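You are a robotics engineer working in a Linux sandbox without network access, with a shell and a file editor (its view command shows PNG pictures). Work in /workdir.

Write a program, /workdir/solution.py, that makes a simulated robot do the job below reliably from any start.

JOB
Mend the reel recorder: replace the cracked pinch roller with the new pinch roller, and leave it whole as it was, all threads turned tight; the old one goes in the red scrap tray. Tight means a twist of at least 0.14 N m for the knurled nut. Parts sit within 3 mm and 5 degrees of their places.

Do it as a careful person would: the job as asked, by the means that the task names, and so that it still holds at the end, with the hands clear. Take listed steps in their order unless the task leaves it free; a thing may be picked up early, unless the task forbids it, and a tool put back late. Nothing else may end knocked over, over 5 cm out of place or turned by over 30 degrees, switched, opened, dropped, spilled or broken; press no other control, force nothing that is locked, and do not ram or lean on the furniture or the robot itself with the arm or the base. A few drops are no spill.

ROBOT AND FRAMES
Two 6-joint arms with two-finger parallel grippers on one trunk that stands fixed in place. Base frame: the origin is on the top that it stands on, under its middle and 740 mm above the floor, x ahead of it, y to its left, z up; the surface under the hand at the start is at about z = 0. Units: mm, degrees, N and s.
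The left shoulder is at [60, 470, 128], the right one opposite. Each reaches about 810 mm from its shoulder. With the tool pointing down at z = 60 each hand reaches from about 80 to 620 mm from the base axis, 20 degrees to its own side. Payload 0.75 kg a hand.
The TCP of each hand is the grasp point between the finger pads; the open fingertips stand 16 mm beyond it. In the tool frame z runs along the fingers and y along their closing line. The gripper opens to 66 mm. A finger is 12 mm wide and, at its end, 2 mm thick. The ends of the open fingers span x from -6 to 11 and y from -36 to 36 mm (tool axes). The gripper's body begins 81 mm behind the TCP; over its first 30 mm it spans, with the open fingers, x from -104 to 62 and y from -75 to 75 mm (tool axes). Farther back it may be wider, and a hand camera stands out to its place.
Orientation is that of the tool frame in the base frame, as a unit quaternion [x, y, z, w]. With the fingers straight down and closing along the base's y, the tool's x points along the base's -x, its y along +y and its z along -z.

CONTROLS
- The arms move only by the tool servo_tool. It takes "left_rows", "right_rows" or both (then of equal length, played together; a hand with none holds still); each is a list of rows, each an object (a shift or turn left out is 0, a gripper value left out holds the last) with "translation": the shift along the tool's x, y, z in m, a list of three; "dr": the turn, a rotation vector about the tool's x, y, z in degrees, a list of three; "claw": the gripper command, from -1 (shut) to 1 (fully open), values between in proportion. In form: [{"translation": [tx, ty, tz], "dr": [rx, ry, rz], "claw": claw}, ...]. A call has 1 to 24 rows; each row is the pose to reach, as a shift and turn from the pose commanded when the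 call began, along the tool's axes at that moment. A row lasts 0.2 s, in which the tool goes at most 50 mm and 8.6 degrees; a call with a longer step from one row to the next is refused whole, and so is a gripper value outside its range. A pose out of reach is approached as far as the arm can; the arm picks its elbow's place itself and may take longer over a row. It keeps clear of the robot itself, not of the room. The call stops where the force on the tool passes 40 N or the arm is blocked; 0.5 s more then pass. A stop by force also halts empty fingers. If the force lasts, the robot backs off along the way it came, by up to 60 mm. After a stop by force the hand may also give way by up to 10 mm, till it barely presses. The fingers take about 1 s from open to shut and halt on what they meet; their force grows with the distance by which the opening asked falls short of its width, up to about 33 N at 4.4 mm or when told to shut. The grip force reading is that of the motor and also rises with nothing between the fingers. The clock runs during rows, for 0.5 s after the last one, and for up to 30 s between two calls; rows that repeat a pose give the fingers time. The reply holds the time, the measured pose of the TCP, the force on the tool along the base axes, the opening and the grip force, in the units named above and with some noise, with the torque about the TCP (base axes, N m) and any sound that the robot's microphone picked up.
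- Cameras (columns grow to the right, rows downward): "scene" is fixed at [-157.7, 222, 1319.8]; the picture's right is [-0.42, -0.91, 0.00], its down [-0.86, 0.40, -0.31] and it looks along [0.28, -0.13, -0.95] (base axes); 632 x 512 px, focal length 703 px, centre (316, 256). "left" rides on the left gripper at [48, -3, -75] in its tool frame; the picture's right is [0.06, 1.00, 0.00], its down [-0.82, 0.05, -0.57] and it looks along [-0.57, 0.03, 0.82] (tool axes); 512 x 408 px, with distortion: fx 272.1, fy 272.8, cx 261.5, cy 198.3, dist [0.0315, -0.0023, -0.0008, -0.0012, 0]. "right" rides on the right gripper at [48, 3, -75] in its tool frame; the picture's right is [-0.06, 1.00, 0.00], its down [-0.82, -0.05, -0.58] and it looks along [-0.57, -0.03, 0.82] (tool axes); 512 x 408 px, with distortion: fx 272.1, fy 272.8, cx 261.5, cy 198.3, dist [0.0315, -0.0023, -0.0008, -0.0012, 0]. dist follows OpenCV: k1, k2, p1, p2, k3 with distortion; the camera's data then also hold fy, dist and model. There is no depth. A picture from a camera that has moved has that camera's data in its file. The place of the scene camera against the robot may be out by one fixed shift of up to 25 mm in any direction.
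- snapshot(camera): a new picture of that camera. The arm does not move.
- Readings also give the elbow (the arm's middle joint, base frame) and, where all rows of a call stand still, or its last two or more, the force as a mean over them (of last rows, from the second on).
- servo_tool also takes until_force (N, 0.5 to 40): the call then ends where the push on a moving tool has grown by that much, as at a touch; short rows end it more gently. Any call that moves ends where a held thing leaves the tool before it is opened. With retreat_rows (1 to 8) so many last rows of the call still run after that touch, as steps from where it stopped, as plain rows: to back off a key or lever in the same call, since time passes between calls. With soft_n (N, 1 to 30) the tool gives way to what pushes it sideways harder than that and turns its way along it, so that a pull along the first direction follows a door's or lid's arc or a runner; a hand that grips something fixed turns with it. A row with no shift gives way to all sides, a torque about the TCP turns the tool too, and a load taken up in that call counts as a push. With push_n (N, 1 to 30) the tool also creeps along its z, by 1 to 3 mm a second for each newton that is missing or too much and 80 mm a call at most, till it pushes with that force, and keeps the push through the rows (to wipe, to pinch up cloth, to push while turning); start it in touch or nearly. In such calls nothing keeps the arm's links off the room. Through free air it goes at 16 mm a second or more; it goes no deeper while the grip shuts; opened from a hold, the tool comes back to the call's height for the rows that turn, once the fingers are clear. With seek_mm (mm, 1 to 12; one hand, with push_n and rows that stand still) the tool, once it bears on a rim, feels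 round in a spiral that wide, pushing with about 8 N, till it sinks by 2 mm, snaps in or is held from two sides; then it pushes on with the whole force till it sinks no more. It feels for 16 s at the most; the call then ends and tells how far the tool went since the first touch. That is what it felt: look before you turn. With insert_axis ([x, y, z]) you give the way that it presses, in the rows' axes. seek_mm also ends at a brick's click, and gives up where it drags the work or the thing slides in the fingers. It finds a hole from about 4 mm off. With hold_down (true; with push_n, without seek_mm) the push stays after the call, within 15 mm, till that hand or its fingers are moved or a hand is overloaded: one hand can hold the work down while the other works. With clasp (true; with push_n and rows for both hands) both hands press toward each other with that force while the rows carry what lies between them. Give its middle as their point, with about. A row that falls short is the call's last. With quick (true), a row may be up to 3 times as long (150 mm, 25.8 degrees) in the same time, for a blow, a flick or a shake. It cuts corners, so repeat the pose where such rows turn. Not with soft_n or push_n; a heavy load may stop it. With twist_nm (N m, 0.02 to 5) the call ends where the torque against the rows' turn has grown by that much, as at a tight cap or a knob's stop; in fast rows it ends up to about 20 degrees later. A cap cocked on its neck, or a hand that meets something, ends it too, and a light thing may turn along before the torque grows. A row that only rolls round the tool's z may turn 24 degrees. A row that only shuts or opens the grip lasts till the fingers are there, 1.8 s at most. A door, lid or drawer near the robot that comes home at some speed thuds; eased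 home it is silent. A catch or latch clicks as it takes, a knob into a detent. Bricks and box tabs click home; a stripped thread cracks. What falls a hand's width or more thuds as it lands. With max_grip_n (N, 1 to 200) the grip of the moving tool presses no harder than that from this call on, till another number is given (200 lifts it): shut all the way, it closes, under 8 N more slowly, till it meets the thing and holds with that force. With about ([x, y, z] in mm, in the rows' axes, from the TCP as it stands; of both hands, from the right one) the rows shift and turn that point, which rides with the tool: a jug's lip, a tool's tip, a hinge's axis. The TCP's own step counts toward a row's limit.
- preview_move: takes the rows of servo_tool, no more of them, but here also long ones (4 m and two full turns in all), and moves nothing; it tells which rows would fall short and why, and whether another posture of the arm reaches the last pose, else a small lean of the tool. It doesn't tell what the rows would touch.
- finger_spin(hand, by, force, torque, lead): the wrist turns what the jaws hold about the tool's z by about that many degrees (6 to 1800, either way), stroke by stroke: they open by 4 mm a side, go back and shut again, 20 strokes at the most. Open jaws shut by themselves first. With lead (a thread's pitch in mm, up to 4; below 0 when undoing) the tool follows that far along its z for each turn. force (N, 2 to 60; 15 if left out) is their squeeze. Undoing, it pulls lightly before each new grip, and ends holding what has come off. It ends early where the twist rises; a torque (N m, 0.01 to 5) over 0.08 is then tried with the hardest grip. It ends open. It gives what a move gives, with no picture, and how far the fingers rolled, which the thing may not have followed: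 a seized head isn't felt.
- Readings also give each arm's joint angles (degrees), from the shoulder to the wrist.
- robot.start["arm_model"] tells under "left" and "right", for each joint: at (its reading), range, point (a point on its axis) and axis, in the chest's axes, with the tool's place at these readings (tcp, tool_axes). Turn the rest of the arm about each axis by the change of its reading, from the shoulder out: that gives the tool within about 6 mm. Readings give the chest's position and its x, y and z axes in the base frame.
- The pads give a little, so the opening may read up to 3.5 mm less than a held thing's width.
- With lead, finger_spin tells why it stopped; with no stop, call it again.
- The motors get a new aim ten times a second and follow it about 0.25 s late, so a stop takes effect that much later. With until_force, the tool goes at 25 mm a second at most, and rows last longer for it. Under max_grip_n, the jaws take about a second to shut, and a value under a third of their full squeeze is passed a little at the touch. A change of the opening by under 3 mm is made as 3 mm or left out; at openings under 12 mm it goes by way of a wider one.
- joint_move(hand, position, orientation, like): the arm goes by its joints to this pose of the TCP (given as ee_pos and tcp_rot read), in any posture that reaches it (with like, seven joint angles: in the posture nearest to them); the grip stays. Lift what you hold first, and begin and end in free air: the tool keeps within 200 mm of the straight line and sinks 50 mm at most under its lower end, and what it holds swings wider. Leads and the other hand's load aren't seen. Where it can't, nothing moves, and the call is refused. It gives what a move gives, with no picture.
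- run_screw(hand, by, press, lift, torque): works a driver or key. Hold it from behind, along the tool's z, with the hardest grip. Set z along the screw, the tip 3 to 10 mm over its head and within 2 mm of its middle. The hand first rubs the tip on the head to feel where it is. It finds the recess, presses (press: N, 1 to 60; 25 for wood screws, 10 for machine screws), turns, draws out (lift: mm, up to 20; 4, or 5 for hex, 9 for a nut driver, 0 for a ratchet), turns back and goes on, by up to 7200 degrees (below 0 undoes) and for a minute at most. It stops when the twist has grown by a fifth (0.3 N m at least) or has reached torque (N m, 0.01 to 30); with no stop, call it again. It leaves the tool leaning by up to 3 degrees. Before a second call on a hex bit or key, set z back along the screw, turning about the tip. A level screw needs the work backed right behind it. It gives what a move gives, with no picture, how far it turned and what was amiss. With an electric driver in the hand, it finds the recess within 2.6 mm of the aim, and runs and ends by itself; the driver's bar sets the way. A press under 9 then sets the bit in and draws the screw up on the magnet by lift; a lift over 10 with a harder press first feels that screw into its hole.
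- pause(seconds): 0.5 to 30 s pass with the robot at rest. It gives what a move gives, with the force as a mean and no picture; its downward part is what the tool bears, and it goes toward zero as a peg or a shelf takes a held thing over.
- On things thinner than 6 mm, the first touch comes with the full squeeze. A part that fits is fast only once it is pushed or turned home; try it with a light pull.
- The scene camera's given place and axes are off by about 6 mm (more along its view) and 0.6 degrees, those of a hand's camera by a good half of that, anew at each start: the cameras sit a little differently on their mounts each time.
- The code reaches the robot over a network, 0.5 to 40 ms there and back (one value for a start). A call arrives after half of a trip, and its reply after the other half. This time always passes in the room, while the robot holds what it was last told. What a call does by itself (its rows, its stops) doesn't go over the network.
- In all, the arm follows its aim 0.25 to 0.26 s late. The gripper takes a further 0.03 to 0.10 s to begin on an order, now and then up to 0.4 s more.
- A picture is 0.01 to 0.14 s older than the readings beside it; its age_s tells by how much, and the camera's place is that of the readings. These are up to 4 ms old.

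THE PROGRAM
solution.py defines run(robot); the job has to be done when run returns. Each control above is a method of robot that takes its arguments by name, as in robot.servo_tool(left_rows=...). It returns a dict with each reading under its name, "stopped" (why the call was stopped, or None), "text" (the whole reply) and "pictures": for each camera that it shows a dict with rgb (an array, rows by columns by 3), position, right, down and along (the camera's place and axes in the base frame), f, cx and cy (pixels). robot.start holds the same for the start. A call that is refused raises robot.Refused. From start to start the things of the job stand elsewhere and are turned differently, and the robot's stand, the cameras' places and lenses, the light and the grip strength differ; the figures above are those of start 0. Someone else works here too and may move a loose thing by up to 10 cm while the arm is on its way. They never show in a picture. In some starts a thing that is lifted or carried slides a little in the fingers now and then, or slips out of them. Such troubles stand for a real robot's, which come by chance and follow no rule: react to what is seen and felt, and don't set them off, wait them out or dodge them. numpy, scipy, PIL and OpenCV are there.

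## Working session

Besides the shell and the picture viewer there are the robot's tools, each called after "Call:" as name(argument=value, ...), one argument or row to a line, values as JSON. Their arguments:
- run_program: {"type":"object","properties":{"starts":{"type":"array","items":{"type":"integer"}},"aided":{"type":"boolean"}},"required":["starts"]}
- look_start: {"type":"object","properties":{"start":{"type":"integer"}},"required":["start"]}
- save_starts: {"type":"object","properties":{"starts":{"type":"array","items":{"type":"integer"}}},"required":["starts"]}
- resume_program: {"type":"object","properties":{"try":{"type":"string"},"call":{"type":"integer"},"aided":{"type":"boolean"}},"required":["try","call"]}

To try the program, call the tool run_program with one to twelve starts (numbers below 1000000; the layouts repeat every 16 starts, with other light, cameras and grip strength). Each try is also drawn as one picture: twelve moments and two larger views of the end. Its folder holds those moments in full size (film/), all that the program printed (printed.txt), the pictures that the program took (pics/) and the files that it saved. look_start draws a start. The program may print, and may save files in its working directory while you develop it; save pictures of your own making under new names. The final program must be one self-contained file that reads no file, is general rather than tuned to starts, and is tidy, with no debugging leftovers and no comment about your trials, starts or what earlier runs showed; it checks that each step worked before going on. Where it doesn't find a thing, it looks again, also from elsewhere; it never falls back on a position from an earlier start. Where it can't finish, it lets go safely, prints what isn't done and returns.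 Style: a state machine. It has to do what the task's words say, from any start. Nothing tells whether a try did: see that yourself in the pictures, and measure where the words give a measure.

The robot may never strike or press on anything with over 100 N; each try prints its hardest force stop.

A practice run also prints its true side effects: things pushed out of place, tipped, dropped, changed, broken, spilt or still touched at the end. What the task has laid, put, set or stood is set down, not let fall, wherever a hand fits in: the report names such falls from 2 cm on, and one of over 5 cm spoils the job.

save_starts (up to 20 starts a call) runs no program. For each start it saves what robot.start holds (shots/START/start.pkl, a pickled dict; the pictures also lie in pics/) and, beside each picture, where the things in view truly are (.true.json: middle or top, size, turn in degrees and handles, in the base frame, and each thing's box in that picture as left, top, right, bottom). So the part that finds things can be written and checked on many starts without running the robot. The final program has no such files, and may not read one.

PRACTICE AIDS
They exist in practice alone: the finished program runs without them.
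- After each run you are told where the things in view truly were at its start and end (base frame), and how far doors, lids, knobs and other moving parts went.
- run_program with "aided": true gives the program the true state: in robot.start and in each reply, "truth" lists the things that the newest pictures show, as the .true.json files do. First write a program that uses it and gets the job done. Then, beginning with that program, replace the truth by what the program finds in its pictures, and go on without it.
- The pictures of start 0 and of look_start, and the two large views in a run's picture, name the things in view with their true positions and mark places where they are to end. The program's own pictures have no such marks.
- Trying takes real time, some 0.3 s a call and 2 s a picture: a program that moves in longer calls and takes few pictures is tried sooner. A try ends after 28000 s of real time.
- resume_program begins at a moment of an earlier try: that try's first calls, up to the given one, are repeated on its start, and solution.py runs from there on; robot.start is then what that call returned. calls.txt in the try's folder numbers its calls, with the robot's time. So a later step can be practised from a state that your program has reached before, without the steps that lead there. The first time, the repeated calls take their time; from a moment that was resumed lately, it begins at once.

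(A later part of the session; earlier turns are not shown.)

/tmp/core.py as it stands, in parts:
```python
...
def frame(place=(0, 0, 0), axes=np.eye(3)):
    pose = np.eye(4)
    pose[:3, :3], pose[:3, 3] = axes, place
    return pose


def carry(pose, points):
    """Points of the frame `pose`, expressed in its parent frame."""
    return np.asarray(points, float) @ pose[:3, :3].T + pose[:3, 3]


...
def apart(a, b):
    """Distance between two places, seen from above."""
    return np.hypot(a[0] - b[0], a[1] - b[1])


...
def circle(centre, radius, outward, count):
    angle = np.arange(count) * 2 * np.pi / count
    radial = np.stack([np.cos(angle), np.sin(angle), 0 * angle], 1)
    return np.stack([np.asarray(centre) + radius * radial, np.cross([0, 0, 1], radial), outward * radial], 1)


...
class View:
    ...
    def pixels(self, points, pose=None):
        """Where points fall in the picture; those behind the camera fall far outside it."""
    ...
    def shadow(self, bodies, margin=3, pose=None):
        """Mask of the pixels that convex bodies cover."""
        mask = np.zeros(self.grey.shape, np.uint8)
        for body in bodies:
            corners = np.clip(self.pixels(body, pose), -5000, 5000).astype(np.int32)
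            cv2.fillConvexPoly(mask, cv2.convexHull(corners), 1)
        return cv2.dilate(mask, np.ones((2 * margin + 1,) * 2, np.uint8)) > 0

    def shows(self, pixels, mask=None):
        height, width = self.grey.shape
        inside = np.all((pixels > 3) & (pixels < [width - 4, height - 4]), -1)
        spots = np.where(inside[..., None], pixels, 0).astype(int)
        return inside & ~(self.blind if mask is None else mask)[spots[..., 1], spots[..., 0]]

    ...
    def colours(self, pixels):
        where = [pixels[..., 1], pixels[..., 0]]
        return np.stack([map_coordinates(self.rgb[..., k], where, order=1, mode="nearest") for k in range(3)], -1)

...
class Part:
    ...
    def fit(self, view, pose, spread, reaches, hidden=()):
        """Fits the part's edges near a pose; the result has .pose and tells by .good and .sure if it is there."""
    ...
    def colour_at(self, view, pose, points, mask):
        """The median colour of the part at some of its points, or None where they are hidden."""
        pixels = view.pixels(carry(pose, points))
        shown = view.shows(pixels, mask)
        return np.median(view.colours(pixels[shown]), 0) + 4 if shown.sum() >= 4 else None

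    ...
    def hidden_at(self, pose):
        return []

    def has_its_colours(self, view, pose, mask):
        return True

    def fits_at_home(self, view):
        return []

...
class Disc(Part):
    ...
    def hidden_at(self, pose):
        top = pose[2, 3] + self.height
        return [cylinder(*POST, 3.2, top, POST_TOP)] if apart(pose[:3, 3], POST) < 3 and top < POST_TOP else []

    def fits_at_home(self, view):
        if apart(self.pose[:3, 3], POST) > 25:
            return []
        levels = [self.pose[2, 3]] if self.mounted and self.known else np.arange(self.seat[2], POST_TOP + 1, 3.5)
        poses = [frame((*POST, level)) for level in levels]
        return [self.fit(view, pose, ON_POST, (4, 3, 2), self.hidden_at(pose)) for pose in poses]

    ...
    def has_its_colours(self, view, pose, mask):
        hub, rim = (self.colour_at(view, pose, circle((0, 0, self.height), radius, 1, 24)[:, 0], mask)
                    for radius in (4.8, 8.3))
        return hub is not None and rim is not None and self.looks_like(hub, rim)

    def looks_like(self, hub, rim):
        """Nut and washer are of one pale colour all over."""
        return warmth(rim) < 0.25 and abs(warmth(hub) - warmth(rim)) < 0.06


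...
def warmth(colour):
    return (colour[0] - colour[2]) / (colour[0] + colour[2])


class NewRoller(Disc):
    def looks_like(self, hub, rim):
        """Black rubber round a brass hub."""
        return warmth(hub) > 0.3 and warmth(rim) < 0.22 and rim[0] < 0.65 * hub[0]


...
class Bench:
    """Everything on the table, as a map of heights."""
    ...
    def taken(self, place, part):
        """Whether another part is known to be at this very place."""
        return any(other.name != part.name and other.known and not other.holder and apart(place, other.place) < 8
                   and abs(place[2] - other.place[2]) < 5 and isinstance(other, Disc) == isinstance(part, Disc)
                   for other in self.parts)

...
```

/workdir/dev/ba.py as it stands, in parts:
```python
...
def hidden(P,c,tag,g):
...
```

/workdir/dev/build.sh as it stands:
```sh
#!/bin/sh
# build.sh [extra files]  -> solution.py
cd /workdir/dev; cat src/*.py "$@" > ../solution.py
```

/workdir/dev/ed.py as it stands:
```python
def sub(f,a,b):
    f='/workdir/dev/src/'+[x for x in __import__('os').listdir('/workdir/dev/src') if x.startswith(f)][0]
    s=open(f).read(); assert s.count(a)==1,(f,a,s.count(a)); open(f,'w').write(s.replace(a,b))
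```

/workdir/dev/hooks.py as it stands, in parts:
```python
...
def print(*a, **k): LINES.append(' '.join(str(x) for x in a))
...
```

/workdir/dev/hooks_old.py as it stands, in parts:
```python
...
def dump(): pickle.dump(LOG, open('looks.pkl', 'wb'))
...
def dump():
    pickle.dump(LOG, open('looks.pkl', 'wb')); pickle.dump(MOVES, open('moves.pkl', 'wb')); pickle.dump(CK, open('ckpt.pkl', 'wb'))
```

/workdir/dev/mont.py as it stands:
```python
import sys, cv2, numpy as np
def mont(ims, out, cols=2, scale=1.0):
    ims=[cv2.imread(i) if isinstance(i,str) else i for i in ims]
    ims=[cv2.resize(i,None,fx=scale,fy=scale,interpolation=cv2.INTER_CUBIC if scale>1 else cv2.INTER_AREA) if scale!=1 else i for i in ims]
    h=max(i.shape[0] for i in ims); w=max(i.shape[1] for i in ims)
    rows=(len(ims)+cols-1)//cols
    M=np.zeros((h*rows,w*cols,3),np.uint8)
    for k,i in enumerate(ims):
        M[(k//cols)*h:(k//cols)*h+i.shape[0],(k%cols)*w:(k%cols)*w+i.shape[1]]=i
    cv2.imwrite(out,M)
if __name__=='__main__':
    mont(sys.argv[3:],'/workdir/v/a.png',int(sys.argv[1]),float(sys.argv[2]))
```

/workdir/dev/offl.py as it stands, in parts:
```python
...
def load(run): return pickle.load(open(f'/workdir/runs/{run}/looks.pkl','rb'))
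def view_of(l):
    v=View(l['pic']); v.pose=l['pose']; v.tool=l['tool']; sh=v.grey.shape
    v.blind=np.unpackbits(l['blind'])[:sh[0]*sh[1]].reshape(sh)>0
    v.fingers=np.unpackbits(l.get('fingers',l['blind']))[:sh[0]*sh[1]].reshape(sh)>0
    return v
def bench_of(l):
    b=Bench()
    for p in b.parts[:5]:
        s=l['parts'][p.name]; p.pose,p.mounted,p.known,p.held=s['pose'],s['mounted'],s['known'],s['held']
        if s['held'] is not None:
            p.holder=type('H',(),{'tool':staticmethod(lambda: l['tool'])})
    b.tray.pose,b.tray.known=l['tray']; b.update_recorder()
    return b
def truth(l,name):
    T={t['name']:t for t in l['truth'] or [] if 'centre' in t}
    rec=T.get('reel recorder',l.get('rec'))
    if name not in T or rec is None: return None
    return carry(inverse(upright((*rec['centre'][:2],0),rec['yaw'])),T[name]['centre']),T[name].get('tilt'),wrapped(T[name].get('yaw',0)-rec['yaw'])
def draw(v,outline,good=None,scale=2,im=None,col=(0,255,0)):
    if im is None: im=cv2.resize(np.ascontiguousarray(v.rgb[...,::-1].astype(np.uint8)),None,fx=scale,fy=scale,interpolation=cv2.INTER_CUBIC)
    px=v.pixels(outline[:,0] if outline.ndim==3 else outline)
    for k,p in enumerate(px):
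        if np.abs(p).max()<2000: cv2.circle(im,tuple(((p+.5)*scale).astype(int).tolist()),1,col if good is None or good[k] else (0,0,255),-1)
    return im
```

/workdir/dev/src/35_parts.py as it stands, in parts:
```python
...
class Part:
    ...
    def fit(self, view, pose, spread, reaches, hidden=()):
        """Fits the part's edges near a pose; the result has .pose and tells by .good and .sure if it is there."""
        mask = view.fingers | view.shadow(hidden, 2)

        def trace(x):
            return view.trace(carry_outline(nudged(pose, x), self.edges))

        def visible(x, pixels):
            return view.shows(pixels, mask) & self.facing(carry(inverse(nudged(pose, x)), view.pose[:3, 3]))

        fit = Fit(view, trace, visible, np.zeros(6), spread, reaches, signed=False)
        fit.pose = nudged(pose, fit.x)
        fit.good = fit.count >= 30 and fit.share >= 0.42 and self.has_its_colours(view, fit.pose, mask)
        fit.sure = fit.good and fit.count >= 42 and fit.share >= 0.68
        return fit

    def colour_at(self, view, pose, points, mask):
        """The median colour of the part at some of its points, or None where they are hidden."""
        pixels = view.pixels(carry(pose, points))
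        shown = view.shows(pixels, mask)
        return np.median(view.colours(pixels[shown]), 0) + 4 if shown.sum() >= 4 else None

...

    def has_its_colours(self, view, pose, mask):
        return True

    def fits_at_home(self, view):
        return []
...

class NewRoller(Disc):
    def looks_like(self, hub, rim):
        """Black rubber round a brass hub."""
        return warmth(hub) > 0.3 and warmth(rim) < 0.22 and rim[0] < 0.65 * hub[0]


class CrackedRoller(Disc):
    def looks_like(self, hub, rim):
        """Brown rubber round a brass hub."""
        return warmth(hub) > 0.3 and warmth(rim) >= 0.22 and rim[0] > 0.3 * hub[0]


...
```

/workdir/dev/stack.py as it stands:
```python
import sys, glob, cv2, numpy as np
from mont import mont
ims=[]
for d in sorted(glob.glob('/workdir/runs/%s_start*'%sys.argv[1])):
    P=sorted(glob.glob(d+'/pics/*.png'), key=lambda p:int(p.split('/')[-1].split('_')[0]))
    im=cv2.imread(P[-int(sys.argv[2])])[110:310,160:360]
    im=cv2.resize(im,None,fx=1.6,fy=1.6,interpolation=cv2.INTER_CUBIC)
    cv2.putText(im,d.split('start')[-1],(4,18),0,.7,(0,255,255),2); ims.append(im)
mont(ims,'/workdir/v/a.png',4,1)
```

```bash
cd /workdir/dev; cat > t_col.py <<'EOF'
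from offl import *
import glob
from multiprocessing import Pool
NAMES=['cracked pinch roller','new pinch roller','knurled nut','dust washer']
def one(r):
    try: L=load(r)
    except Exception: return []
    out=[]
    for l in L:
        if not l['located'] and not l['calls']: continue
        v=None
        for c in l['calls']:
            if c[1] not in NAMES: continue
            t=truth(l,c[1])
            if t is None or (t[1] or 0)>8: continue
            b=Bench(); p=[p for p in b.discs if p.name==c[1]][0]
            v=v or view_of(l)
            pose=frame(t[0]-(0,0,p.height/2))
            if c[0]=='hand': pose=c[3]
            elif c[4] and apart(c[5][:3,3],pose[:3,3])<5: pose=c[5]
            hid=p.hidden_at(pose); p.has_its_colours=lambda *a: True
            f=p.fit(v,pose,[1,1,1,.3,.3,.3],(4,3,2),hid)
            if not f.good or f.share<0.6: continue
            mask=v.fingers|v.shadow(hid,2)
            hub,rim=(p.colour_at(v,f.pose,circle((0,0,p.height),rad,1,24)[:,0],mask) for rad in (4.8,8.3))
            if hub is None or rim is None: continue
            out.append((r,l['n'],c[1],c[0],bool(hid),hub,rim))
    return out
rs=[d.split('/')[3] for d in sorted(glob.glob('/workdir/runs/0*_start*/looks.pkl')) if d.split('/')[3][:3] in ('024','025','026','030','032','036','037','039')]
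with Pool(4) as P: R=sum(P.map(one,rs),[])
pickle.dump(R,open('/tmp/col.pkl','wb'))
b=Bench()
for n in NAMES:
    X=[x for x in R if x[2]==n]; p=[p for p in b.discs if p.name==n][0]
    F=np.array([(warmth(x[5]),warmth(x[6]),x[6][0]/x[5][0],x[5][0],x[6][0]) for x in X])
    print(n,len(X),'rejected',sum(not p.looks_like(x[5],x[6]) for x in X))
    print(np.percentile(F,[0,1,5,50,95,99,100],axis=0).T)
    for x in [x for x in X if not p.looks_like(x[5],x[6])][:14]: print('   ',x[0],x[1],x[3],x[4],x[5].round(),x[6].round(),'%.2f %.2f'%(warmth(x[5]),warmth(x[6])))
EOF
OMP_NUM_THREADS=1 timeout 570 python3 t_col.py
```

```text
cracked pinch roller 381 rejected 2
[[  0.06   0.46   0.5    0.61   0.71   0.73   0.76]
 [  0.28   0.28   0.32   0.38   0.44   0.48   0.49]
 [  0.35   0.4    0.45   0.69   1.06   1.21   1.27]
 [ 50.38  53.43  60.94 105.57 186.68 249.13 257.8 ]
 [ 36.31  39.22  43.55  71.43 127.61 170.21 207.99]]
    039_start45 216 find True [255. 251. 226.] [158. 116.  77.] 0.06 0.34
    039_start45 216 find True [255. 251. 226.] [158. 116.  77.] 0.06 0.34
new pinch roller 582 rejected 14
[[  0.01   0.01   0.48   0.62   0.69   0.71   0.72]
 [ -0.07  -0.03   0.01   0.08   0.15   0.19   0.2 ]
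 [  0.12   0.13   0.14   0.22   0.34   0.38   0.44]
 [ 46.18  52.89  59.25 102.76 207.29 258.26 258.41]
 [ 10.14  10.91  12.46  21.89  47.8   95.86 101.5 ]]
    036_start2 248 find False [258. 258. 253.] [90. 74. 61.] 0.01 0.20
    036_start2 248 find False [258. 258. 253.] [90. 74. 61.] 0.01 0.20
    036_start2 250 find False [258. 257. 250.] [86. 71. 57.] 0.02 0.20
    036_start2 250 find False [258. 257. 250.] [86. 71. 57.] 0.02 0.20
    036_start5 259 find False [258. 258. 253.] [95. 85. 72.] 0.01 0.14
    036_start5 259 find False [258. 258. 253.] [95. 85. 72.] 0.01 0.14
    036_start5 261 find False [258. 258. 254.] [101.  88.  70.] 0.01 0.18
    036_start5 261 find False [258. 258. 254.] [101.  88.  70.] 0.01 0.18
    037_start1 272 find False [235. 238. 185.] [69. 65. 59.] 0.12 0.08
    037_start1 272 find False [235. 238. 185.] [69. 65. 59.] 0.12 0.08
    037_start9 255 find False [258. 258. 255.] [98. 86. 67.] 0.01 0.19
    037_start9 255 find False [258. 258. 255.] [98. 86. 67.] 0.01 0.19
    037_start9 257 find False [258. 258. 255.] [101.  87.  67.] 0.01 0.20
    037_start9 257 find False [258. 258. 255.] [101.  87.  67.] 0.01 0.20
knurled nut 1869 rejected 0
[[ -0.07  -0.04  -0.01   0.05   0.11   0.14   0.17]
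 [ -0.07  -0.04  -0.01   0.05   0.11   0.14   0.17]
 [  0.82   0.87   0.93   1.     1.05   1.08   1.12]
 [ 52.18  63.82  73.43 104.2  154.43 186.77 255.61]
 [ 50.67  62.96  72.04 104.14 154.18 187.49 255.66]]
dust washer 806 rejected 0
[[ -0.03  -0.03   0.01   0.08   0.13   0.15   0.16]
 [ -0.03  -0.03   0.01   0.08   0.13   0.15   0.16]
 [  0.9    0.95   0.97   1.01   1.13   1.16   1.19]
 [ 60.82  69.88  78.92 113.64 176.86 225.88 258.15]
 [ 68.09  71.36  79.63 117.94 183.83 225.79 258.43]]
```

```bash
cd /workdir/dev; cat > t_213.py <<'EOF'
from offl import *
L={l['n']:l for l in load('039_start45')}
ims=[]
for n in (213,223):
    l=L[n]; v=view_of(l); b=bench_of(l); p=b.cracked; p.known=True; p.pose=frame(p.seat)
    for f in p.fits_at_home(v):
        mask=v.fingers|v.shadow(p.hidden_at(f.pose),2)
        cols=[p.colour_at(v,f.pose,circle((0,0,p.height),rad,1,24)[:,0],mask) for rad in (4.8,8.3)]
        print(n,f.count,f.share,f.good,f.pose[:3,3],cols,b.taken(f.pose[:3,3],p),[v.shows(v.pixels(carry(f.pose,circle((0,0,p.height),rad,1,24)[:,0])),mask).sum() for rad in (4.8,8.3)], [warmth(c) for c in cols if c is not None])
        px=v.pixels(carry(f.pose,circle((0,0,p.height),4.8,1,24)[:,0])); print(v.colours(px)[v.shows(px,mask)].round().astype(int).tolist())
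        im=draw(v,carry(f.pose,circle((0,0,p.height),4.8,1,24)[:,0]),v.shows(px,mask),scale=8); c=(v.pixels(p.place+(0,0,13))*8).astype(int)
        ims.append(im[c[1]-240:c[1]+240,c[0]-240:c[0]+240])
cv2.imwrite('/workdir/v/a.png',np.hstack(ims))
EOF
python3 t_213.py
```

```text
213 84 0.9545454545454546 False [ 23.97 -45.75  73.87] [None, array([78.93, 58.11, 39.06], dtype=float32)] False [np.int64(2), np.int64(19)] [np.float32(0.33790803)]
[[94, 70, 24], [115, 86, 32]]
223 83 0.9540229885057471 True [ 23.96 -45.86  73.9 ] [array([112.23,  84.64,  33.8 ], dtype=float32), array([88.2 , 65.92, 45.24], dtype=float32)] False [np.int64(6), np.int64(19)] [np.float32(0.5371307), np.float32(0.3219163)]
[[106, 79, 30], [87, 64, 21], [90, 67, 23], [119, 88, 33], [116, 86, 31], [110, 82, 30]]
```

View /workdir/v/a.png

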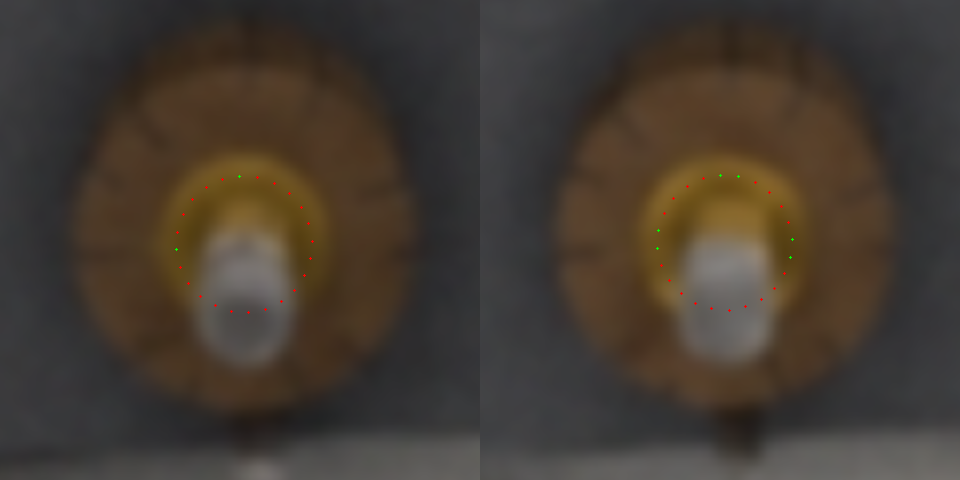

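```bash
cd /workdir/dev; cat > e5.py <<'EOF'
from ed import sub
sub('35', 'self.has_its_colours(view, fit.pose, mask)', 'self.has_its_colours(view, fit.pose)')
sub('35', '''    def colour_at(self, view, pose, points, mask):
        """The median colour of the part at some of its points, or None where they are hidden."""
        pixels = view.pixels(carry(pose, points))
        shown = view.shows(pixels, mask)
''', '''    def colour_at(self, view, pose, points):
        """The median colour of the part at some of its points, or None where the fingers hide them."""
        pixels = view.pixels(carry(pose, points))
        shown = view.shows(pixels, view.fingers)
''')
sub('35', '''    def has_its_colours(self, view, pose, mask):
        return True''', '''    def has_its_colours(self, view, pose):
        return True''')
sub('35', '''    def has_its_colours(self, view, pose, mask):
        hub, rim = (self.colour_at(view, pose, circle((0, 0, self.height), radius, 1, 24)[:, 0], mask)
''', '''    def has_its_colours(self, view, pose):
        hub, rim = (self.colour_at(view, pose, circle((0, 0, self.height), radius, 1, 24)[:, 0])
''')
sub('35', '''    def has_its_colours(self, view, pose, mask):
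        along = np.linspace(-45, 45, 16)
        stripe, top = (self.colour_at(view, pose, [(x, y, self.height) for x in along for y in across], mask)
''', '''    def has_its_colours(self, view, pose):
        along = np.linspace(-45, 45, 16)
        stripe, top = (self.colour_at(view, pose, [(x, y, self.height) for x in along for y in across])
''')
sub('35', '''class NewRoller(Disc):''', '''def may_be_brass(colour):
    """Yellow, or white with glare."""
    return warmth(colour) > 0.3 or colour[0] > 225


class NewRoller(Disc):''')
sub('35', 'return warmth(hub) > 0.3 and warmth(rim) < 0.22 and', 'return may_be_brass(hub) and warmth(rim) < 0.24 and')
sub('35', 'return warmth(hub) > 0.3 and warmth(rim) >= 0.22 and', 'return may_be_brass(hub) and warmth(rim) >= 0.24 and')
EOF
python3 e5.py
sed -i 's/\[:,0\],mask) for rad/[:,0]) for rad/' t_col.py
cat >> t_col.py <<'EOF'
for p in b.discs: print(p.name,'accepts',{n[:7]:sum(bool(p.looks_like(x[5],x[6])) for x in R if x[2]==n) for n in NAMES})
EOF
OMP_NUM_THREADS=1 timeout 570 python3 t_col.py | grep -v "^ \[\|^\[\["
python3 - <<'EOF'
import glob, cv2, numpy as np
from mont import mont
def pics(d): return sorted(glob.glob(d+'/pics/*.png'), key=lambda p:int(p.split('/')[-1].split('_')[0]))
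P=pics('/workdir/runs/038_start54'); P=P[14:22]+P[33:76]+P[-12:]
ims=[]
for p in P:
    im=cv2.imread(p)[20:260,110:410].copy(); cv2.putText(im,p.split('/')[-1][:5],(4,28),0,1,(0,255,255),2); ims.append(im)
mont(ims,'/workdir/v/b.png',9,0.48)
EOF
```

```text
cracked pinch roller 386 rejected 0
new pinch roller 582 rejected 0
knurled nut 1869 rejected 0
dust washer 808 rejected 0
knurled nut accepts {'cracked': 0, 'new pin': 2, 'knurled': 1869, 'dust wa': 808}
dust washer accepts {'cracked': 0, 'new pin': 2, 'knurled': 1869, 'dust wa': 808}
cracked pinch roller accepts {'cracked': 386, 'new pin': 0, 'knurled': 0, 'dust wa': 0}
new pinch roller accepts {'cracked': 0, 'new pin': 582, 'knurled': 0, 'dust wa': 0}
```

View /workdir/v/b.png

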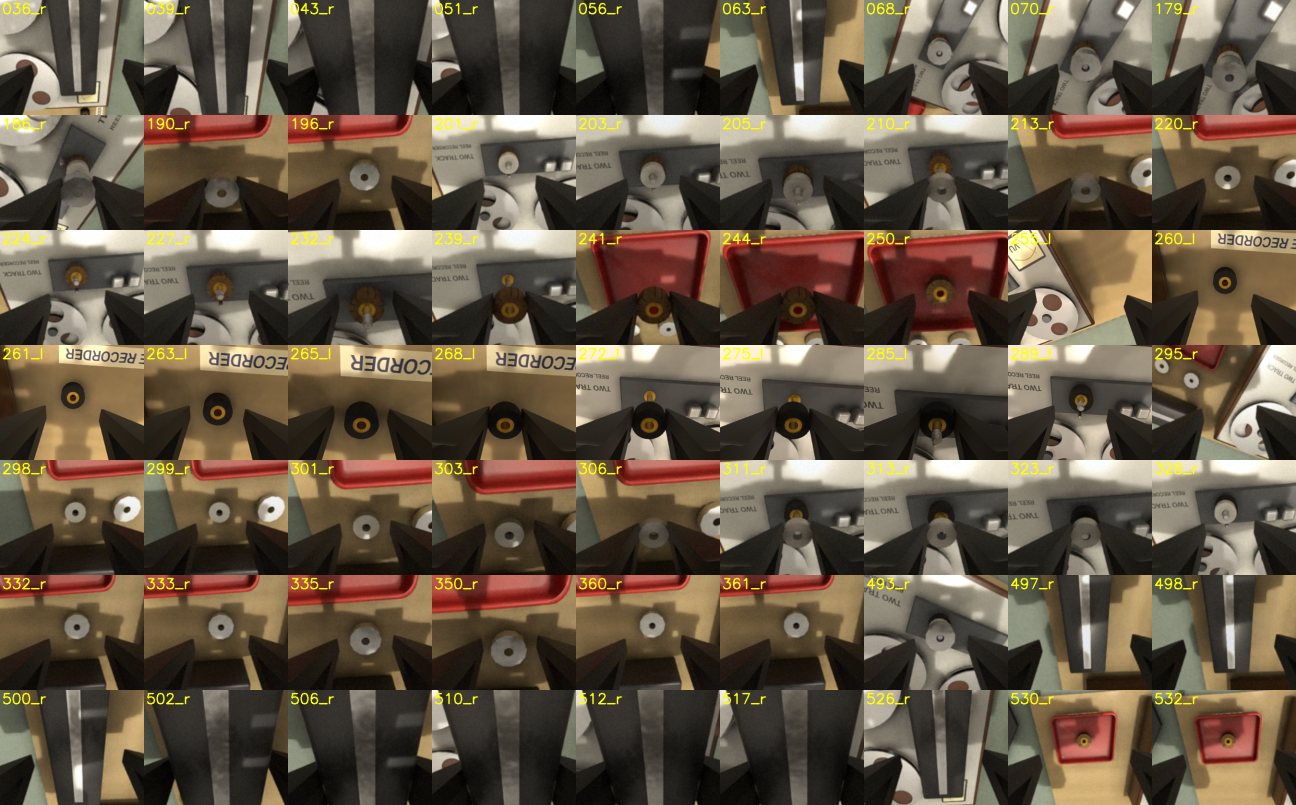

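```bash
cd /workdir/dev; ./build.sh; cp ../solution.py final_040.py; awk 'length>120' ../solution.py; grep -n "mask" ../solution.py | cut -c1-130; diff final_038.py final_040.py | grep -c '^>'
```

```text
245:        mask = np.zeros(self.grey.shape, np.uint8)
248:            cv2.fillConvexPoly(mask, cv2.convexHull(corners), 1)
249:        return cv2.dilate(mask, np.ones((2 * margin + 1,) * 2, np.uint8)) > 0
251:    def shows(self, pixels, mask=None):
255:        return inside & ~(self.blind if mask is None else mask)[spots[..., 1], spots[..., 0]]
286:        """The plane at height z redrawn as a map, rows along y, with a mask of what the picture shows of it."""
481:        mask = view.fingers | view.shadow(hidden, 2)
487:            return view.shows(pixels, mask) & self.facing(carry(inverse(nudged(pose, x)), view.pose[:3, 3]))
16
```

Call:
run_program(
  starts=[56,57,58,59,60,61,62,63,64,65,66,67],
)

```text
start 56: the program ran to its end; ended at 591 s after 471 calls; force stops 0; side effects: none; picture: runs/040_start56/film.png
truly, at the start (base frame, mm): reel recorder middle [246.0, -3.0, 58.0], turned -77.0 degrees; new pinch roller middle [147.0, 168.0, 19.0], turned -77.0 degrees; head cover middle [204.0, -13.0, 90.0], turned -77.0 degrees; red scrap tray top [256.0, -227.0, 16.0], turned -77.0 degrees; red scrap tray middle [256.0, -227.0, 22.0], turned -77.0 degrees; recorder project board middle [264.0, 1.0, 6.0], turned -77.0 degrees; recorder leaflet middle [590.0, -17.0, 133.0], turned -95.0 degrees
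truly, at the end (base frame, mm): reel recorder middle [246.0, -3.0, 58.0], turned -77.0 degrees; new pinch roller middle [207.0, -37.0, 81.0], turned -77.0 degrees; knurled nut middle [207.0, -37.0, 101.0], turned -70.0 degrees; head cover middle [204.0, -13.0, 90.0], turned -77.0 degrees; cracked pinch roller middle [258.0, -227.0, 23.0], turned -77.0 degrees; red scrap tray top [256.0, -227.0, 16.0], turned -77.0 degrees; red scrap tray middle [256.0, -227.0, 22.0], turned -77.0 degrees; orange t-shirt middle [470.0, 494.0, 39.0], its own corners (two of the hem, then the upper outer ends) [[465.0, 413.0, 6.0], [447.0, 489.0, 5.0], [568.0, 510.0, 5.0], [397.0, 433.0, 7.0]], the middle of its top edge [523.0, 586.0, 6.0], 17% lying open; wash tub middle [480.0, 485.0, 43.0], turned -90.0 degrees
The recorder is mended.

start 57: the program ran to its end; ended at 626 s after 488 calls; force stops 0; side effects: none; picture: runs/040_start57/film.png
truly, at the start (base frame, mm): reel recorder middle [195.0, 11.0, 58.0], turned -94.0 degrees; new pinch roller middle [151.0, 204.0, 19.0], turned -94.0 degrees; head cover middle [152.0, 14.0, 90.0], turned -94.0 degrees; red scrap tray top [138.0, -206.0, 16.0], turned -94.0 degrees; recorder leaflet middle [563.0, 18.0, 133.0], turned -91.0 degrees; recorder project board middle [213.0, 10.0, 6.0], turned -94.0 degrees; red scrap tray middle [138.0, -206.0, 22.0], turned -94.0 degrees
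truly, at the end (base frame, mm): reel recorder middle [195.0, 11.0, 58.0], turned -94.0 degrees; new pinch roller middle [148.0, -10.0, 81.0], turned -94.0 degrees; knurled nut middle [148.0, -10.0, 101.0], turned -86.0 degrees; head cover middle [152.0, 14.0, 90.0], turned -94.0 degrees; cracked pinch roller middle [139.0, -207.0, 23.0], turned -94.0 degrees; red scrap tray top [139.0, -206.0, 16.0], turned -94.0 degrees; orange t-shirt middle [470.0, 494.0, 39.0], its own corners (two of the hem, then the upper outer ends) [[465.0, 413.0, 6.0], [447.0, 489.0, 5.0], [568.0, 510.0, 5.0], [397.0, 433.0, 7.0]], the middle of its top edge [523.0, 586.0, 6.0], 17% lying open; red scrap tray middle [139.0, -206.0, 22.0], turned -94.0 degrees; wash tub middle [480.0, 485.0, 43.0], turned -90.0 degrees
The recorder is mended.

start 58: the program ran to its end; ended at 591 s after 466 calls; force stops 0; side effects: none; picture: runs/040_start58/film.png
truly, at the start (base frame, mm): reel recorder middle [255.0, 1.0, 58.0], turned -92.0 degrees; new pinch roller middle [203.0, 193.0, 19.0], turned -92.0 degrees; head cover middle [212.0, 3.0, 90.0], turned -92.0 degrees; red scrap tray top [206.0, -217.0, 16.0], turned -92.0 degrees; red scrap tray middle [206.0, -217.0, 22.0], turned -92.0 degrees; recorder project board middle [273.0, 1.0, 6.0], turned -92.0 degrees; recorder leaflet middle [587.0, -63.0, 133.0], turned -95.0 degrees
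truly, at the end (base frame, mm): reel recorder middle [255.0, 1.0, 58.0], turned -92.0 degrees; new pinch roller middle [208.0, -22.0, 81.0], turned -92.0 degrees; knurled nut middle [208.0, -21.0, 101.0], turned -83.0 degrees; head cover middle [212.0, 3.0, 90.0], turned -92.0 degrees; cracked pinch roller middle [209.0, -219.0, 23.0], turned -92.0 degrees; red scrap tray top [206.0, -217.0, 16.0], turned -92.0 degrees; red scrap tray middle [206.0, -217.0, 22.0], turned -92.0 degrees; orange t-shirt middle [470.0, 444.0, 39.0], its own corners (two of the hem, then the upper outer ends) [[465.0, 363.0, 6.0], [447.0, 439.0, 5.0], [568.0, 460.0, 5.0], [397.0, 383.0, 7.0]], the middle of its top edge [523.0, 536.0, 6.0], 17% lying open; wash tub middle [480.0, 435.0, 43.0], turned -90.0 degrees
The recorder is mended.

start 59: the program ran to its end; ended at 601 s after 484 calls; force stops 0; side effects: none; picture: runs/040_start59/film.png
truly, at the start (base frame, mm): reel recorder middle [293.0, -27.0, 58.0], turned -96.0 degrees; new pinch roller middle [257.0, 169.0, 19.0], turned -96.0 degrees; head cover middle [250.0, -22.0, 90.0], turned -96.0 degrees; red scrap tray top [226.0, -240.0, 16.0], turned -96.0 degrees; red scrap tray middle [226.0, -240.0, 22.0], turned -96.0 degrees; recorder project board middle [311.0, -28.0, 6.0], turned -96.0 degrees; recorder leaflet middle [588.0, 27.0, 133.0], turned -89.0 degrees
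truly, at the end (base frame, mm): reel recorder middle [293.0, -26.0, 58.0], turned -96.0 degrees; new pinch roller middle [244.0, -45.0, 81.0], turned -98.0 degrees; knurled nut middle [244.0, -45.0, 101.0], turned -91.0 degrees; head cover middle [250.0, -21.0, 90.0], turned -97.0 degrees; cracked pinch roller middle [225.0, -241.0, 23.0], turned -97.0 degrees; red scrap tray top [226.0, -240.0, 16.0], turned -96.0 degrees; red scrap tray middle [226.0, -240.0, 22.0], turned -96.0 degrees; orange t-shirt middle [470.0, 494.0, 39.0], its own corners (two of the hem, then the upper outer ends) [[465.0, 413.0, 6.0], [447.0, 489.0, 5.0], [568.0, 510.0, 5.0], [397.0, 433.0, 7.0]], the middle of its top edge [523.0, 586.0, 6.0], 17% lying open; wash tub middle [480.0, 485.0, 43.0], turned -90.0 degrees; recorder project board middle [311.0, -28.0, 6.0], turned -96.0 degrees
The recorder is mended.

start 60: the program ran to its end; ended at 651 s after 526 calls; force stops 0; side effects: none; picture: runs/040_start60/film.png
truly, at the start (base frame, mm): reel recorder middle [251.0, 72.0, 58.0], turned -76.0 degrees; new pinch roller middle [149.0, 242.0, 19.0], turned -76.0 degrees; head cover middle [209.0, 61.0, 90.0], turned -76.0 degrees; red scrap tray top [265.0, -152.0, 16.0], turned -76.0 degrees; red scrap tray middle [265.0, -152.0, 22.0], turned -76.0 degrees; recorder project board middle [269.0, 76.0, 6.0], turned -76.0 degrees; recorder leaflet middle [584.0, 44.0, 133.0], turned -89.0 degrees; orange t-shirt middle [470.0, 544.0, 39.0], its own corners (two of the hem, then the upper outer ends) [[466.0, 463.0, 6.0], [447.0, 539.0, 5.0], [568.0, 560.0, 5.0], [397.0, 483.0, 7.0]], the middle of its top edge [523.0, 636.0, 6.0], 17% lying open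; wash tub middle [480.0, 535.0, 43.0], turned -90.0 degrees
truly, at the end (base frame, mm): reel recorder middle [251.0, 71.0, 58.0], turned -76.0 degrees; new pinch roller middle [212.0, 37.0, 81.0], turned -75.0 degrees; dust washer middle [213.0, 37.0, 91.0], turned -58.0 degrees; knurled nut middle [212.0, 37.0, 101.0], turned -68.0 degrees; head cover middle [209.0, 61.0, 90.0], turned -76.0 degrees; cracked pinch roller middle [265.0, -152.0, 23.0], turned -71.0 degrees; red scrap tray top [265.0, -152.0, 16.0], turned -76.0 degrees; red scrap tray middle [265.0, -152.0, 22.0], turned -76.0 degrees; orange t-shirt middle [470.0, 544.0, 39.0], its own corners (two of the hem, then the upper outer ends) [[466.0, 463.0, 6.0], [447.0, 539.0, 5.0], [568.0, 560.0, 5.0], [397.0, 483.0, 7.0]], the middle of its top edge [523.0, 636.0, 6.0], 17% lying open; wash tub middle [480.0, 535.0, 43.0], turned -90.0 degrees; recorder project board middle [268.0, 76.0, 6.0], turned -76.0 degrees
The recorder is mended.

start 61: the program ran to its end; ended at 583 s after 467 calls; force stops 0; side effects: none; picture: runs/040_start61/film.png
truly, at the start (base frame, mm): reel recorder middle [200.0, 33.0, 58.0], turned -92.0 degrees; new pinch roller middle [150.0, 225.0, 19.0], turned -92.0 degrees; head cover middle [157.0, 34.0, 90.0], turned -92.0 degrees; red scrap tray top [150.0, -186.0, 16.0], turned -92.0 degrees; recorder project board middle [218.0, 32.0, 6.0], turned -92.0 degrees; recorder leaflet middle [582.0, -34.0, 133.0], turned -83.0 degrees; red scrap tray middle [150.0, -186.0, 22.0], turned -92.0 degrees; orange t-shirt middle [470.0, 494.0, 39.0], its own corners (two of the hem, then the upper outer ends) [[465.0, 413.0, 6.0], [447.0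, 489.0, 5.0], [568.0, 510.0, 5.0], [397.0, 433.0, 7.0]], the middle of its top edge [523.0, 586.0, 6.0], 17% lying open; wash tub middle [480.0, 485.0, 43.0], turned -90.0 degrees
truly, at the end (base frame, mm): reel recorder middle [200.0, 32.0, 58.0], turned -92.0 degrees; new pinch roller middle [153.0, 9.0, 81.0], turned -92.0 degrees; knurled nut middle [153.0, 10.0, 101.0], turned -86.0 degrees; head cover middle [157.0, 34.0, 90.0], turned -92.0 degrees; cracked pinch roller middle [152.0, -187.0, 23.0], turned -92.0 degrees; red scrap tray top [150.0, -186.0, 16.0], turned -92.0 degrees; orange t-shirt middle [470.0, 494.0, 39.0], its own corners (two of the hem, then the upper outer ends) [[465.0, 413.0, 6.0], [447.0, 489.0, 5.0], [568.0, 510.0, 5.0], [397.0, 433.0, 7.0]], the middle of its top edge [523.0, 586.0, 6.0], 17% lying open; red scrap tray middle [150.0, -186.0, 22.0], turned -92.0 degrees; wash tub middle [480.0, 485.0, 43.0], turned -90.0 degrees; recorder project board middle [218.0, 32.0, 6.0], turned -92.0 degrees
The recorder is mended.

start 62: the program ran to its end; ended at 615 s after 484 calls; force stops 0; side effects: none; picture: runs/040_start62/film.png
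truly, at the start (base frame, mm): reel recorder middle [261.0, -68.0, 58.0], turned -80.0 degrees; new pinch roller middle [171.0, 109.0, 19.0], turned -80.0 degrees; head cover middle [219.0, -76.0, 90.0], turned -80.0 degrees; red scrap tray top [259.0, -292.0, 16.0], turned -80.0 degrees; recorder project board middle [279.0, -65.0, 6.0], turned -80.0 degrees; red scrap tray middle [259.0, -292.0, 22.0], turned -80.0 degrees; recorder leaflet middle [589.0, 61.0, 133.0], turned -92.0 degrees
truly, at the end (base frame, mm): reel recorder middle [261.0, -67.0, 58.0], turned -80.0 degrees; new pinch roller middle [220.0, -100.0, 81.0], turned -80.0 degrees; head cover middle [219.0, -75.0, 90.0], turned -80.0 degrees; cracked pinch roller middle [259.0, -292.0, 23.0], turned -81.0 degrees; red scrap tray top [260.0, -291.0, 16.0], turned -80.0 degrees; red scrap tray middle [260.0, -291.0, 22.0], turned -80.0 degrees; orange t-shirt middle [470.0, 494.0, 39.0], its own corners (two of the hem, then the upper outer ends) [[465.0, 413.0, 6.0], [447.0, 489.0, 5.0], [568.0, 510.0, 5.0], [397.0, 433.0, 7.0]], the middle of its top edge [523.0, 586.0, 6.0], 17% lying open; wash tub middle [480.0, 485.0, 43.0], turned -90.0 degrees; recorder project board middle [279.0, -64.0, 6.0], turned -80.0 degrees
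The recorder is mended.

start 63: the program ran to its end; ended at 593 s after 472 calls; force stops 0; side effects: none; picture: runs/040_start63/film.png
truly, at the start (base frame, mm): reel recorder middle [216.0, -19.0, 58.0], turned -92.0 degrees; new pinch roller middle [165.0, 173.0, 19.0], turned -92.0 degrees; head cover middle [173.0, -18.0, 90.0], turned -92.0 degrees; red scrap tray top [167.0, -238.0, 16.0], turned -92.0 degrees; recorder project board middle [234.0, -20.0, 6.0], turned -92.0 degrees; recorder leaflet middle [517.0, -11.0, 133.0], turned -99.0 degrees; red scrap tray middle [167.0, -238.0, 22.0], turned -92.0 degrees
truly, at the end (base frame, mm): reel recorder middle [216.0, -19.0, 58.0], turned -92.0 degrees; new pinch roller middle [170.0, -41.0, 81.0], turned -92.0 degrees; knurled nut middle [169.0, -41.0, 101.0], turned -79.0 degrees; head cover middle [173.0, -18.0, 90.0], turned -92.0 degrees; cracked pinch roller middle [167.0, -238.0, 23.0], turned -92.0 degrees; red scrap tray top [167.0, -237.0, 16.0], turned -92.0 degrees; orange t-shirt middle [420.0, 494.0, 39.0], its own corners (two of the hem, then the upper outer ends) [[415.0, 413.0, 6.0], [397.0, 489.0, 5.0], [518.0, 510.0, 5.0], [347.0, 433.0, 7.0]], the middle of its top edge [473.0, 586.0, 6.0], 17% lying open; red scrap tray middle [167.0, -237.0, 22.0], turned -92.0 degrees; wash tub middle [430.0, 485.0, 43.0], turned -90.0 degrees; recorder project board middle [234.0, -20.0, 6.0], turned -92.0 degrees
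The recorder is mended.

start 64: the program ran to its end; ended at 590 s after 472 calls; force stops 0; side effects: none; picture: runs/040_start64/film.png
truly, at the start (base frame, mm): reel recorder middle [207.0, 6.0, 58.0], turned -98.0 degrees; new pinch roller middle [178.0, 202.0, 19.0], turned -98.0 degrees; head cover middle [165.0, 12.0, 90.0], turned -98.0 degrees; red scrap tray top [135.0, -206.0, 16.0], turned -98.0 degrees; recorder project board middle [225.0, 4.0, 6.0], turned -98.0 degrees; red scrap tray middle [135.0, -206.0, 22.0], turned -98.0 degrees; recorder leaflet middle [553.0, 101.0, 133.0], turned -90.0 degrees
truly, at the end (base frame, mm): reel recorder middle [207.0, 6.0, 58.0], turned -98.0 degrees; new pinch roller middle [158.0, -11.0, 81.0], turned -98.0 degrees; knurled nut middle [159.0, -11.0, 101.0], turned -86.0 degrees; head cover middle [165.0, 12.0, 90.0], turned -98.0 degrees; cracked pinch roller middle [136.0, -207.0, 23.0], turned -98.0 degrees; red scrap tray top [135.0, -206.0, 16.0], turned -98.0 degrees; orange t-shirt middle [420.0, 544.0, 39.0], its own corners (two of the hem, then the upper outer ends) [[416.0, 463.0, 6.0], [397.0, 539.0, 5.0], [518.0, 560.0, 5.0], [347.0, 483.0, 7.0]], the middle of its top edge [473.0, 636.0, 6.0], 17% lying open; red scrap tray middle [135.0, -206.0, 22.0], turned -98.0 degrees; wash tub middle [430.0, 535.0, 43.0], turned -90.0 degrees; recorder leaflet middle [553.0, 101.0, 133.0], turned -90.0 degrees
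The recorder is mended.

start 65: the program ran to its end; ended at 628 s after 506 calls; force stops 0; side effects: none; picture: runs/040_start65/film.png
truly, at the start (base frame, mm): reel recorder middle [204.0, -60.0, 58.0], turned -90.0 degrees; new pinch roller middle [148.0, 130.0, 19.0], turned -90.0 degrees; head cover middle [161.0, -60.0, 90.0], turned -90.0 degrees; red scrap tray top [161.0, -280.0, 16.0], turned -90.0 degrees; orange t-shirt middle [470.0, 494.0, 39.0], its own corners (two of the hem, then the upper outer ends) [[465.0, 413.0, 6.0], [447.0, 489.0, 5.0], [568.0, 510.0, 5.0], [397.0, 433.0, 7.0]], the middle of its top edge [523.0, 586.0, 6.0], 17% lying open; wash tub middle [480.0, 485.0, 43.0], turned -90.0 degrees; red scrap tray middle [161.0, -280.0, 22.0], turned -90.0 degrees
truly, at the end (base frame, mm): reel recorder middle [204.0, -60.0, 58.0], turned -90.0 degrees; new pinch roller middle [158.0, -84.0, 81.0], turned -90.0 degrees; head cover middle [161.0, -60.0, 90.0], turned -90.0 degrees; cracked pinch roller middle [162.0, -280.0, 23.0], turned -91.0 degrees; red scrap tray top [161.0, -280.0, 16.0], turned -90.0 degrees; red scrap tray middle [161.0, -280.0, 22.0], turned -90.0 degrees; orange t-shirt middle [470.0, 494.0, 39.0], its own corners (two of the hem, then the upper outer ends) [[465.0, 413.0, 6.0], [447.0, 489.0, 5.0], [568.0, 510.0, 5.0], [397.0, 433.0, 7.0]], the middle of its top edge [523.0, 586.0, 6.0], 17% lying open; wash tub middle [480.0, 485.0, 43.0], turned -90.0 degrees; recorder project board middle [222.0, -60.0, 6.0], turned -90.0 degrees; recorder leaflet middle [552.0, 113.0, 133.0], turned -101.0 degrees
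The recorder is mended.

start 66: the program ran to its end; ended at 590 s after 475 calls; force stops 0; side effects: none; picture: runs/040_start66/film.png
truly, at the start (base frame, mm): reel recorder middle [210.0, -28.0, 58.0], turned -91.0 degrees; new pinch roller middle [157.0, 163.0, 19.0], turned -91.0 degrees; head cover middle [167.0, -27.0, 90.0], turned -91.0 degrees; red scrap tray top [164.0, -247.0, 16.0], turned -91.0 degrees; recorder leaflet middle [495.0, 108.0, 133.0], turned -91.0 degrees; recorder project board middle [228.0, -28.0, 6.0], turned -91.0 degrees; red scrap tray middle [164.0, -247.0, 22.0], turned -91.0 degrees
truly, at the end (base frame, mm): reel recorder middle [210.0, -27.0, 58.0], turned -91.0 degrees; new pinch roller middle [163.0, -50.0, 81.0], turned -90.0 degrees; knurled nut middle [164.0, -50.0, 101.0], turned -84.0 degrees; head cover middle [167.0, -26.0, 90.0], turned -91.0 degrees; cracked pinch roller middle [163.0, -247.0, 23.0], turned -90.0 degrees; red scrap tray top [164.0, -246.0, 16.0], turned -91.0 degrees; red scrap tray middle [164.0, -246.0, 22.0], turned -91.0 degrees; wash tub middle [430.0, 535.0, 43.0], turned -90.0 degrees; recorder leaflet middle [495.0, 108.0, 133.0], turned -91.0 degrees; recorder project board middle [228.0, -28.0, 6.0], turned -91.0 degrees
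The recorder is mended.

start 67: the program ran to its end; ended at 618 s after 491 calls; force stops 0; side effects: none; picture: runs/040_start67/film.png
truly, at the start (base frame, mm): reel recorder middle [259.0, -4.0, 58.0], turned -79.0 degrees; new pinch roller middle [168.0, 172.0, 19.0], turned -79.0 degrees; head cover middle [217.0, -12.0, 90.0], turned -79.0 degrees; red scrap tray top [259.0, -228.0, 16.0], turned -79.0 degrees; red scrap tray middle [259.0, -228.0, 22.0], turned -79.0 degrees; recorder project board middle [277.0, -1.0, 6.0], turned -79.0 degrees; recorder leaflet middle [576.0, -60.0, 133.0], turned -91.0 degrees
truly, at the end (base frame, mm): reel recorder middle [259.0, -3.0, 58.0], turned -79.0 degrees; new pinch roller middle [218.0, -35.0, 81.0], turned -79.0 degrees; knurled nut middle [218.0, -36.0, 101.0], turned -71.0 degrees; head cover middle [217.0, -11.0, 90.0], turned -79.0 degrees; cracked pinch roller middle [259.0, -228.0, 23.0], turned -79.0 degrees; red scrap tray top [259.0, -227.0, 16.0], turned -79.0 degrees; red scrap tray middle [259.0, -227.0, 22.0], turned -79.0 degrees; orange t-shirt middle [470.0, 544.0, 39.0], its own corners (two of the hem, then the upper outer ends) [[466.0, 463.0, 6.0], [447.0, 539.0, 5.0], [568.0, 560.0, 5.0], [397.0, 483.0, 7.0]], the middle of its top edge [523.0, 636.0, 6.0], 17% lying open; wash tub middle [480.0, 535.0, 43.0], turned -90.0 degrees
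The recorder is mended.
```

```bash
cd /workdir/dev; cmp ../solution.py final_040.py && echo same; cat ../runs/040_start*/printed.txt | sort | uniq -c; python3 - <<'EOF'
import glob, cv2, numpy as np, pickle
from mont import mont
def pics(d): return sorted(glob.glob(d+'/pics/*.png'), key=lambda p:int(p.split('/')[-1].split('_')[0]))
ims=[]; hold=[]
for d in sorted(glob.glob('/workdir/runs/040_start*')):
    P=pics(d); print(d[-2:],len(P),end='; ')
    im=cv2.imread(P[-12])[50:190,190:330]
    im=(255*(im/255.)**0.7).astype(np.uint8)
    im=cv2.resize(im,None,fx=1.5,fy=1.5,interpolation=cv2.INTER_CUBIC)
    cv2.putText(im,d.split('start')[-1],(4,18),0,.7,(0,255,255),2); ims.append(im)
mont(ims,'/workdir/v/a.png',6,1)
print()
for r in ('039_start45','030_start32','030_start35','030_start40'):
    L=pickle.load(open('/workdir/runs/%s/looks.pkl'%r,'rb')); ys=[]
    for l in L:
        T={t['name']:t for t in l['truth'] or [] if 'centre' in t}
        if 'knurled nut' in T and l['rec']: ys.append((l['tag'],T['knurled nut']['centre'][2],T['knurled nut']['yaw']-l['rec']['yaw']))
    print(r,ys[0],ys[-1])
EOF
```

```text
same
     12 The recorder is mended.
56 102; 57 102; 58 102; 59 102; 60 105; 61 102; 62 109; 63 102; 64 103; 65 109; 66 102; 67 102; 
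039_start45 ('REMOVE_NUT', 101.0, 0.0) ('CHECK', 101.0, 6.0)
030_start32 ('REMOVE_NUT', 101.0, 0.0) ('CHECK', 101.0, 8.0)
030_start35 ('REMOVE_NUT', 101.0, 0.0) ('CHECK', 101.0, 7.0)
030_start40 ('REMOVE_NUT', 101.0, 0.0) ('CHECK', 101.0, 8.0)
```

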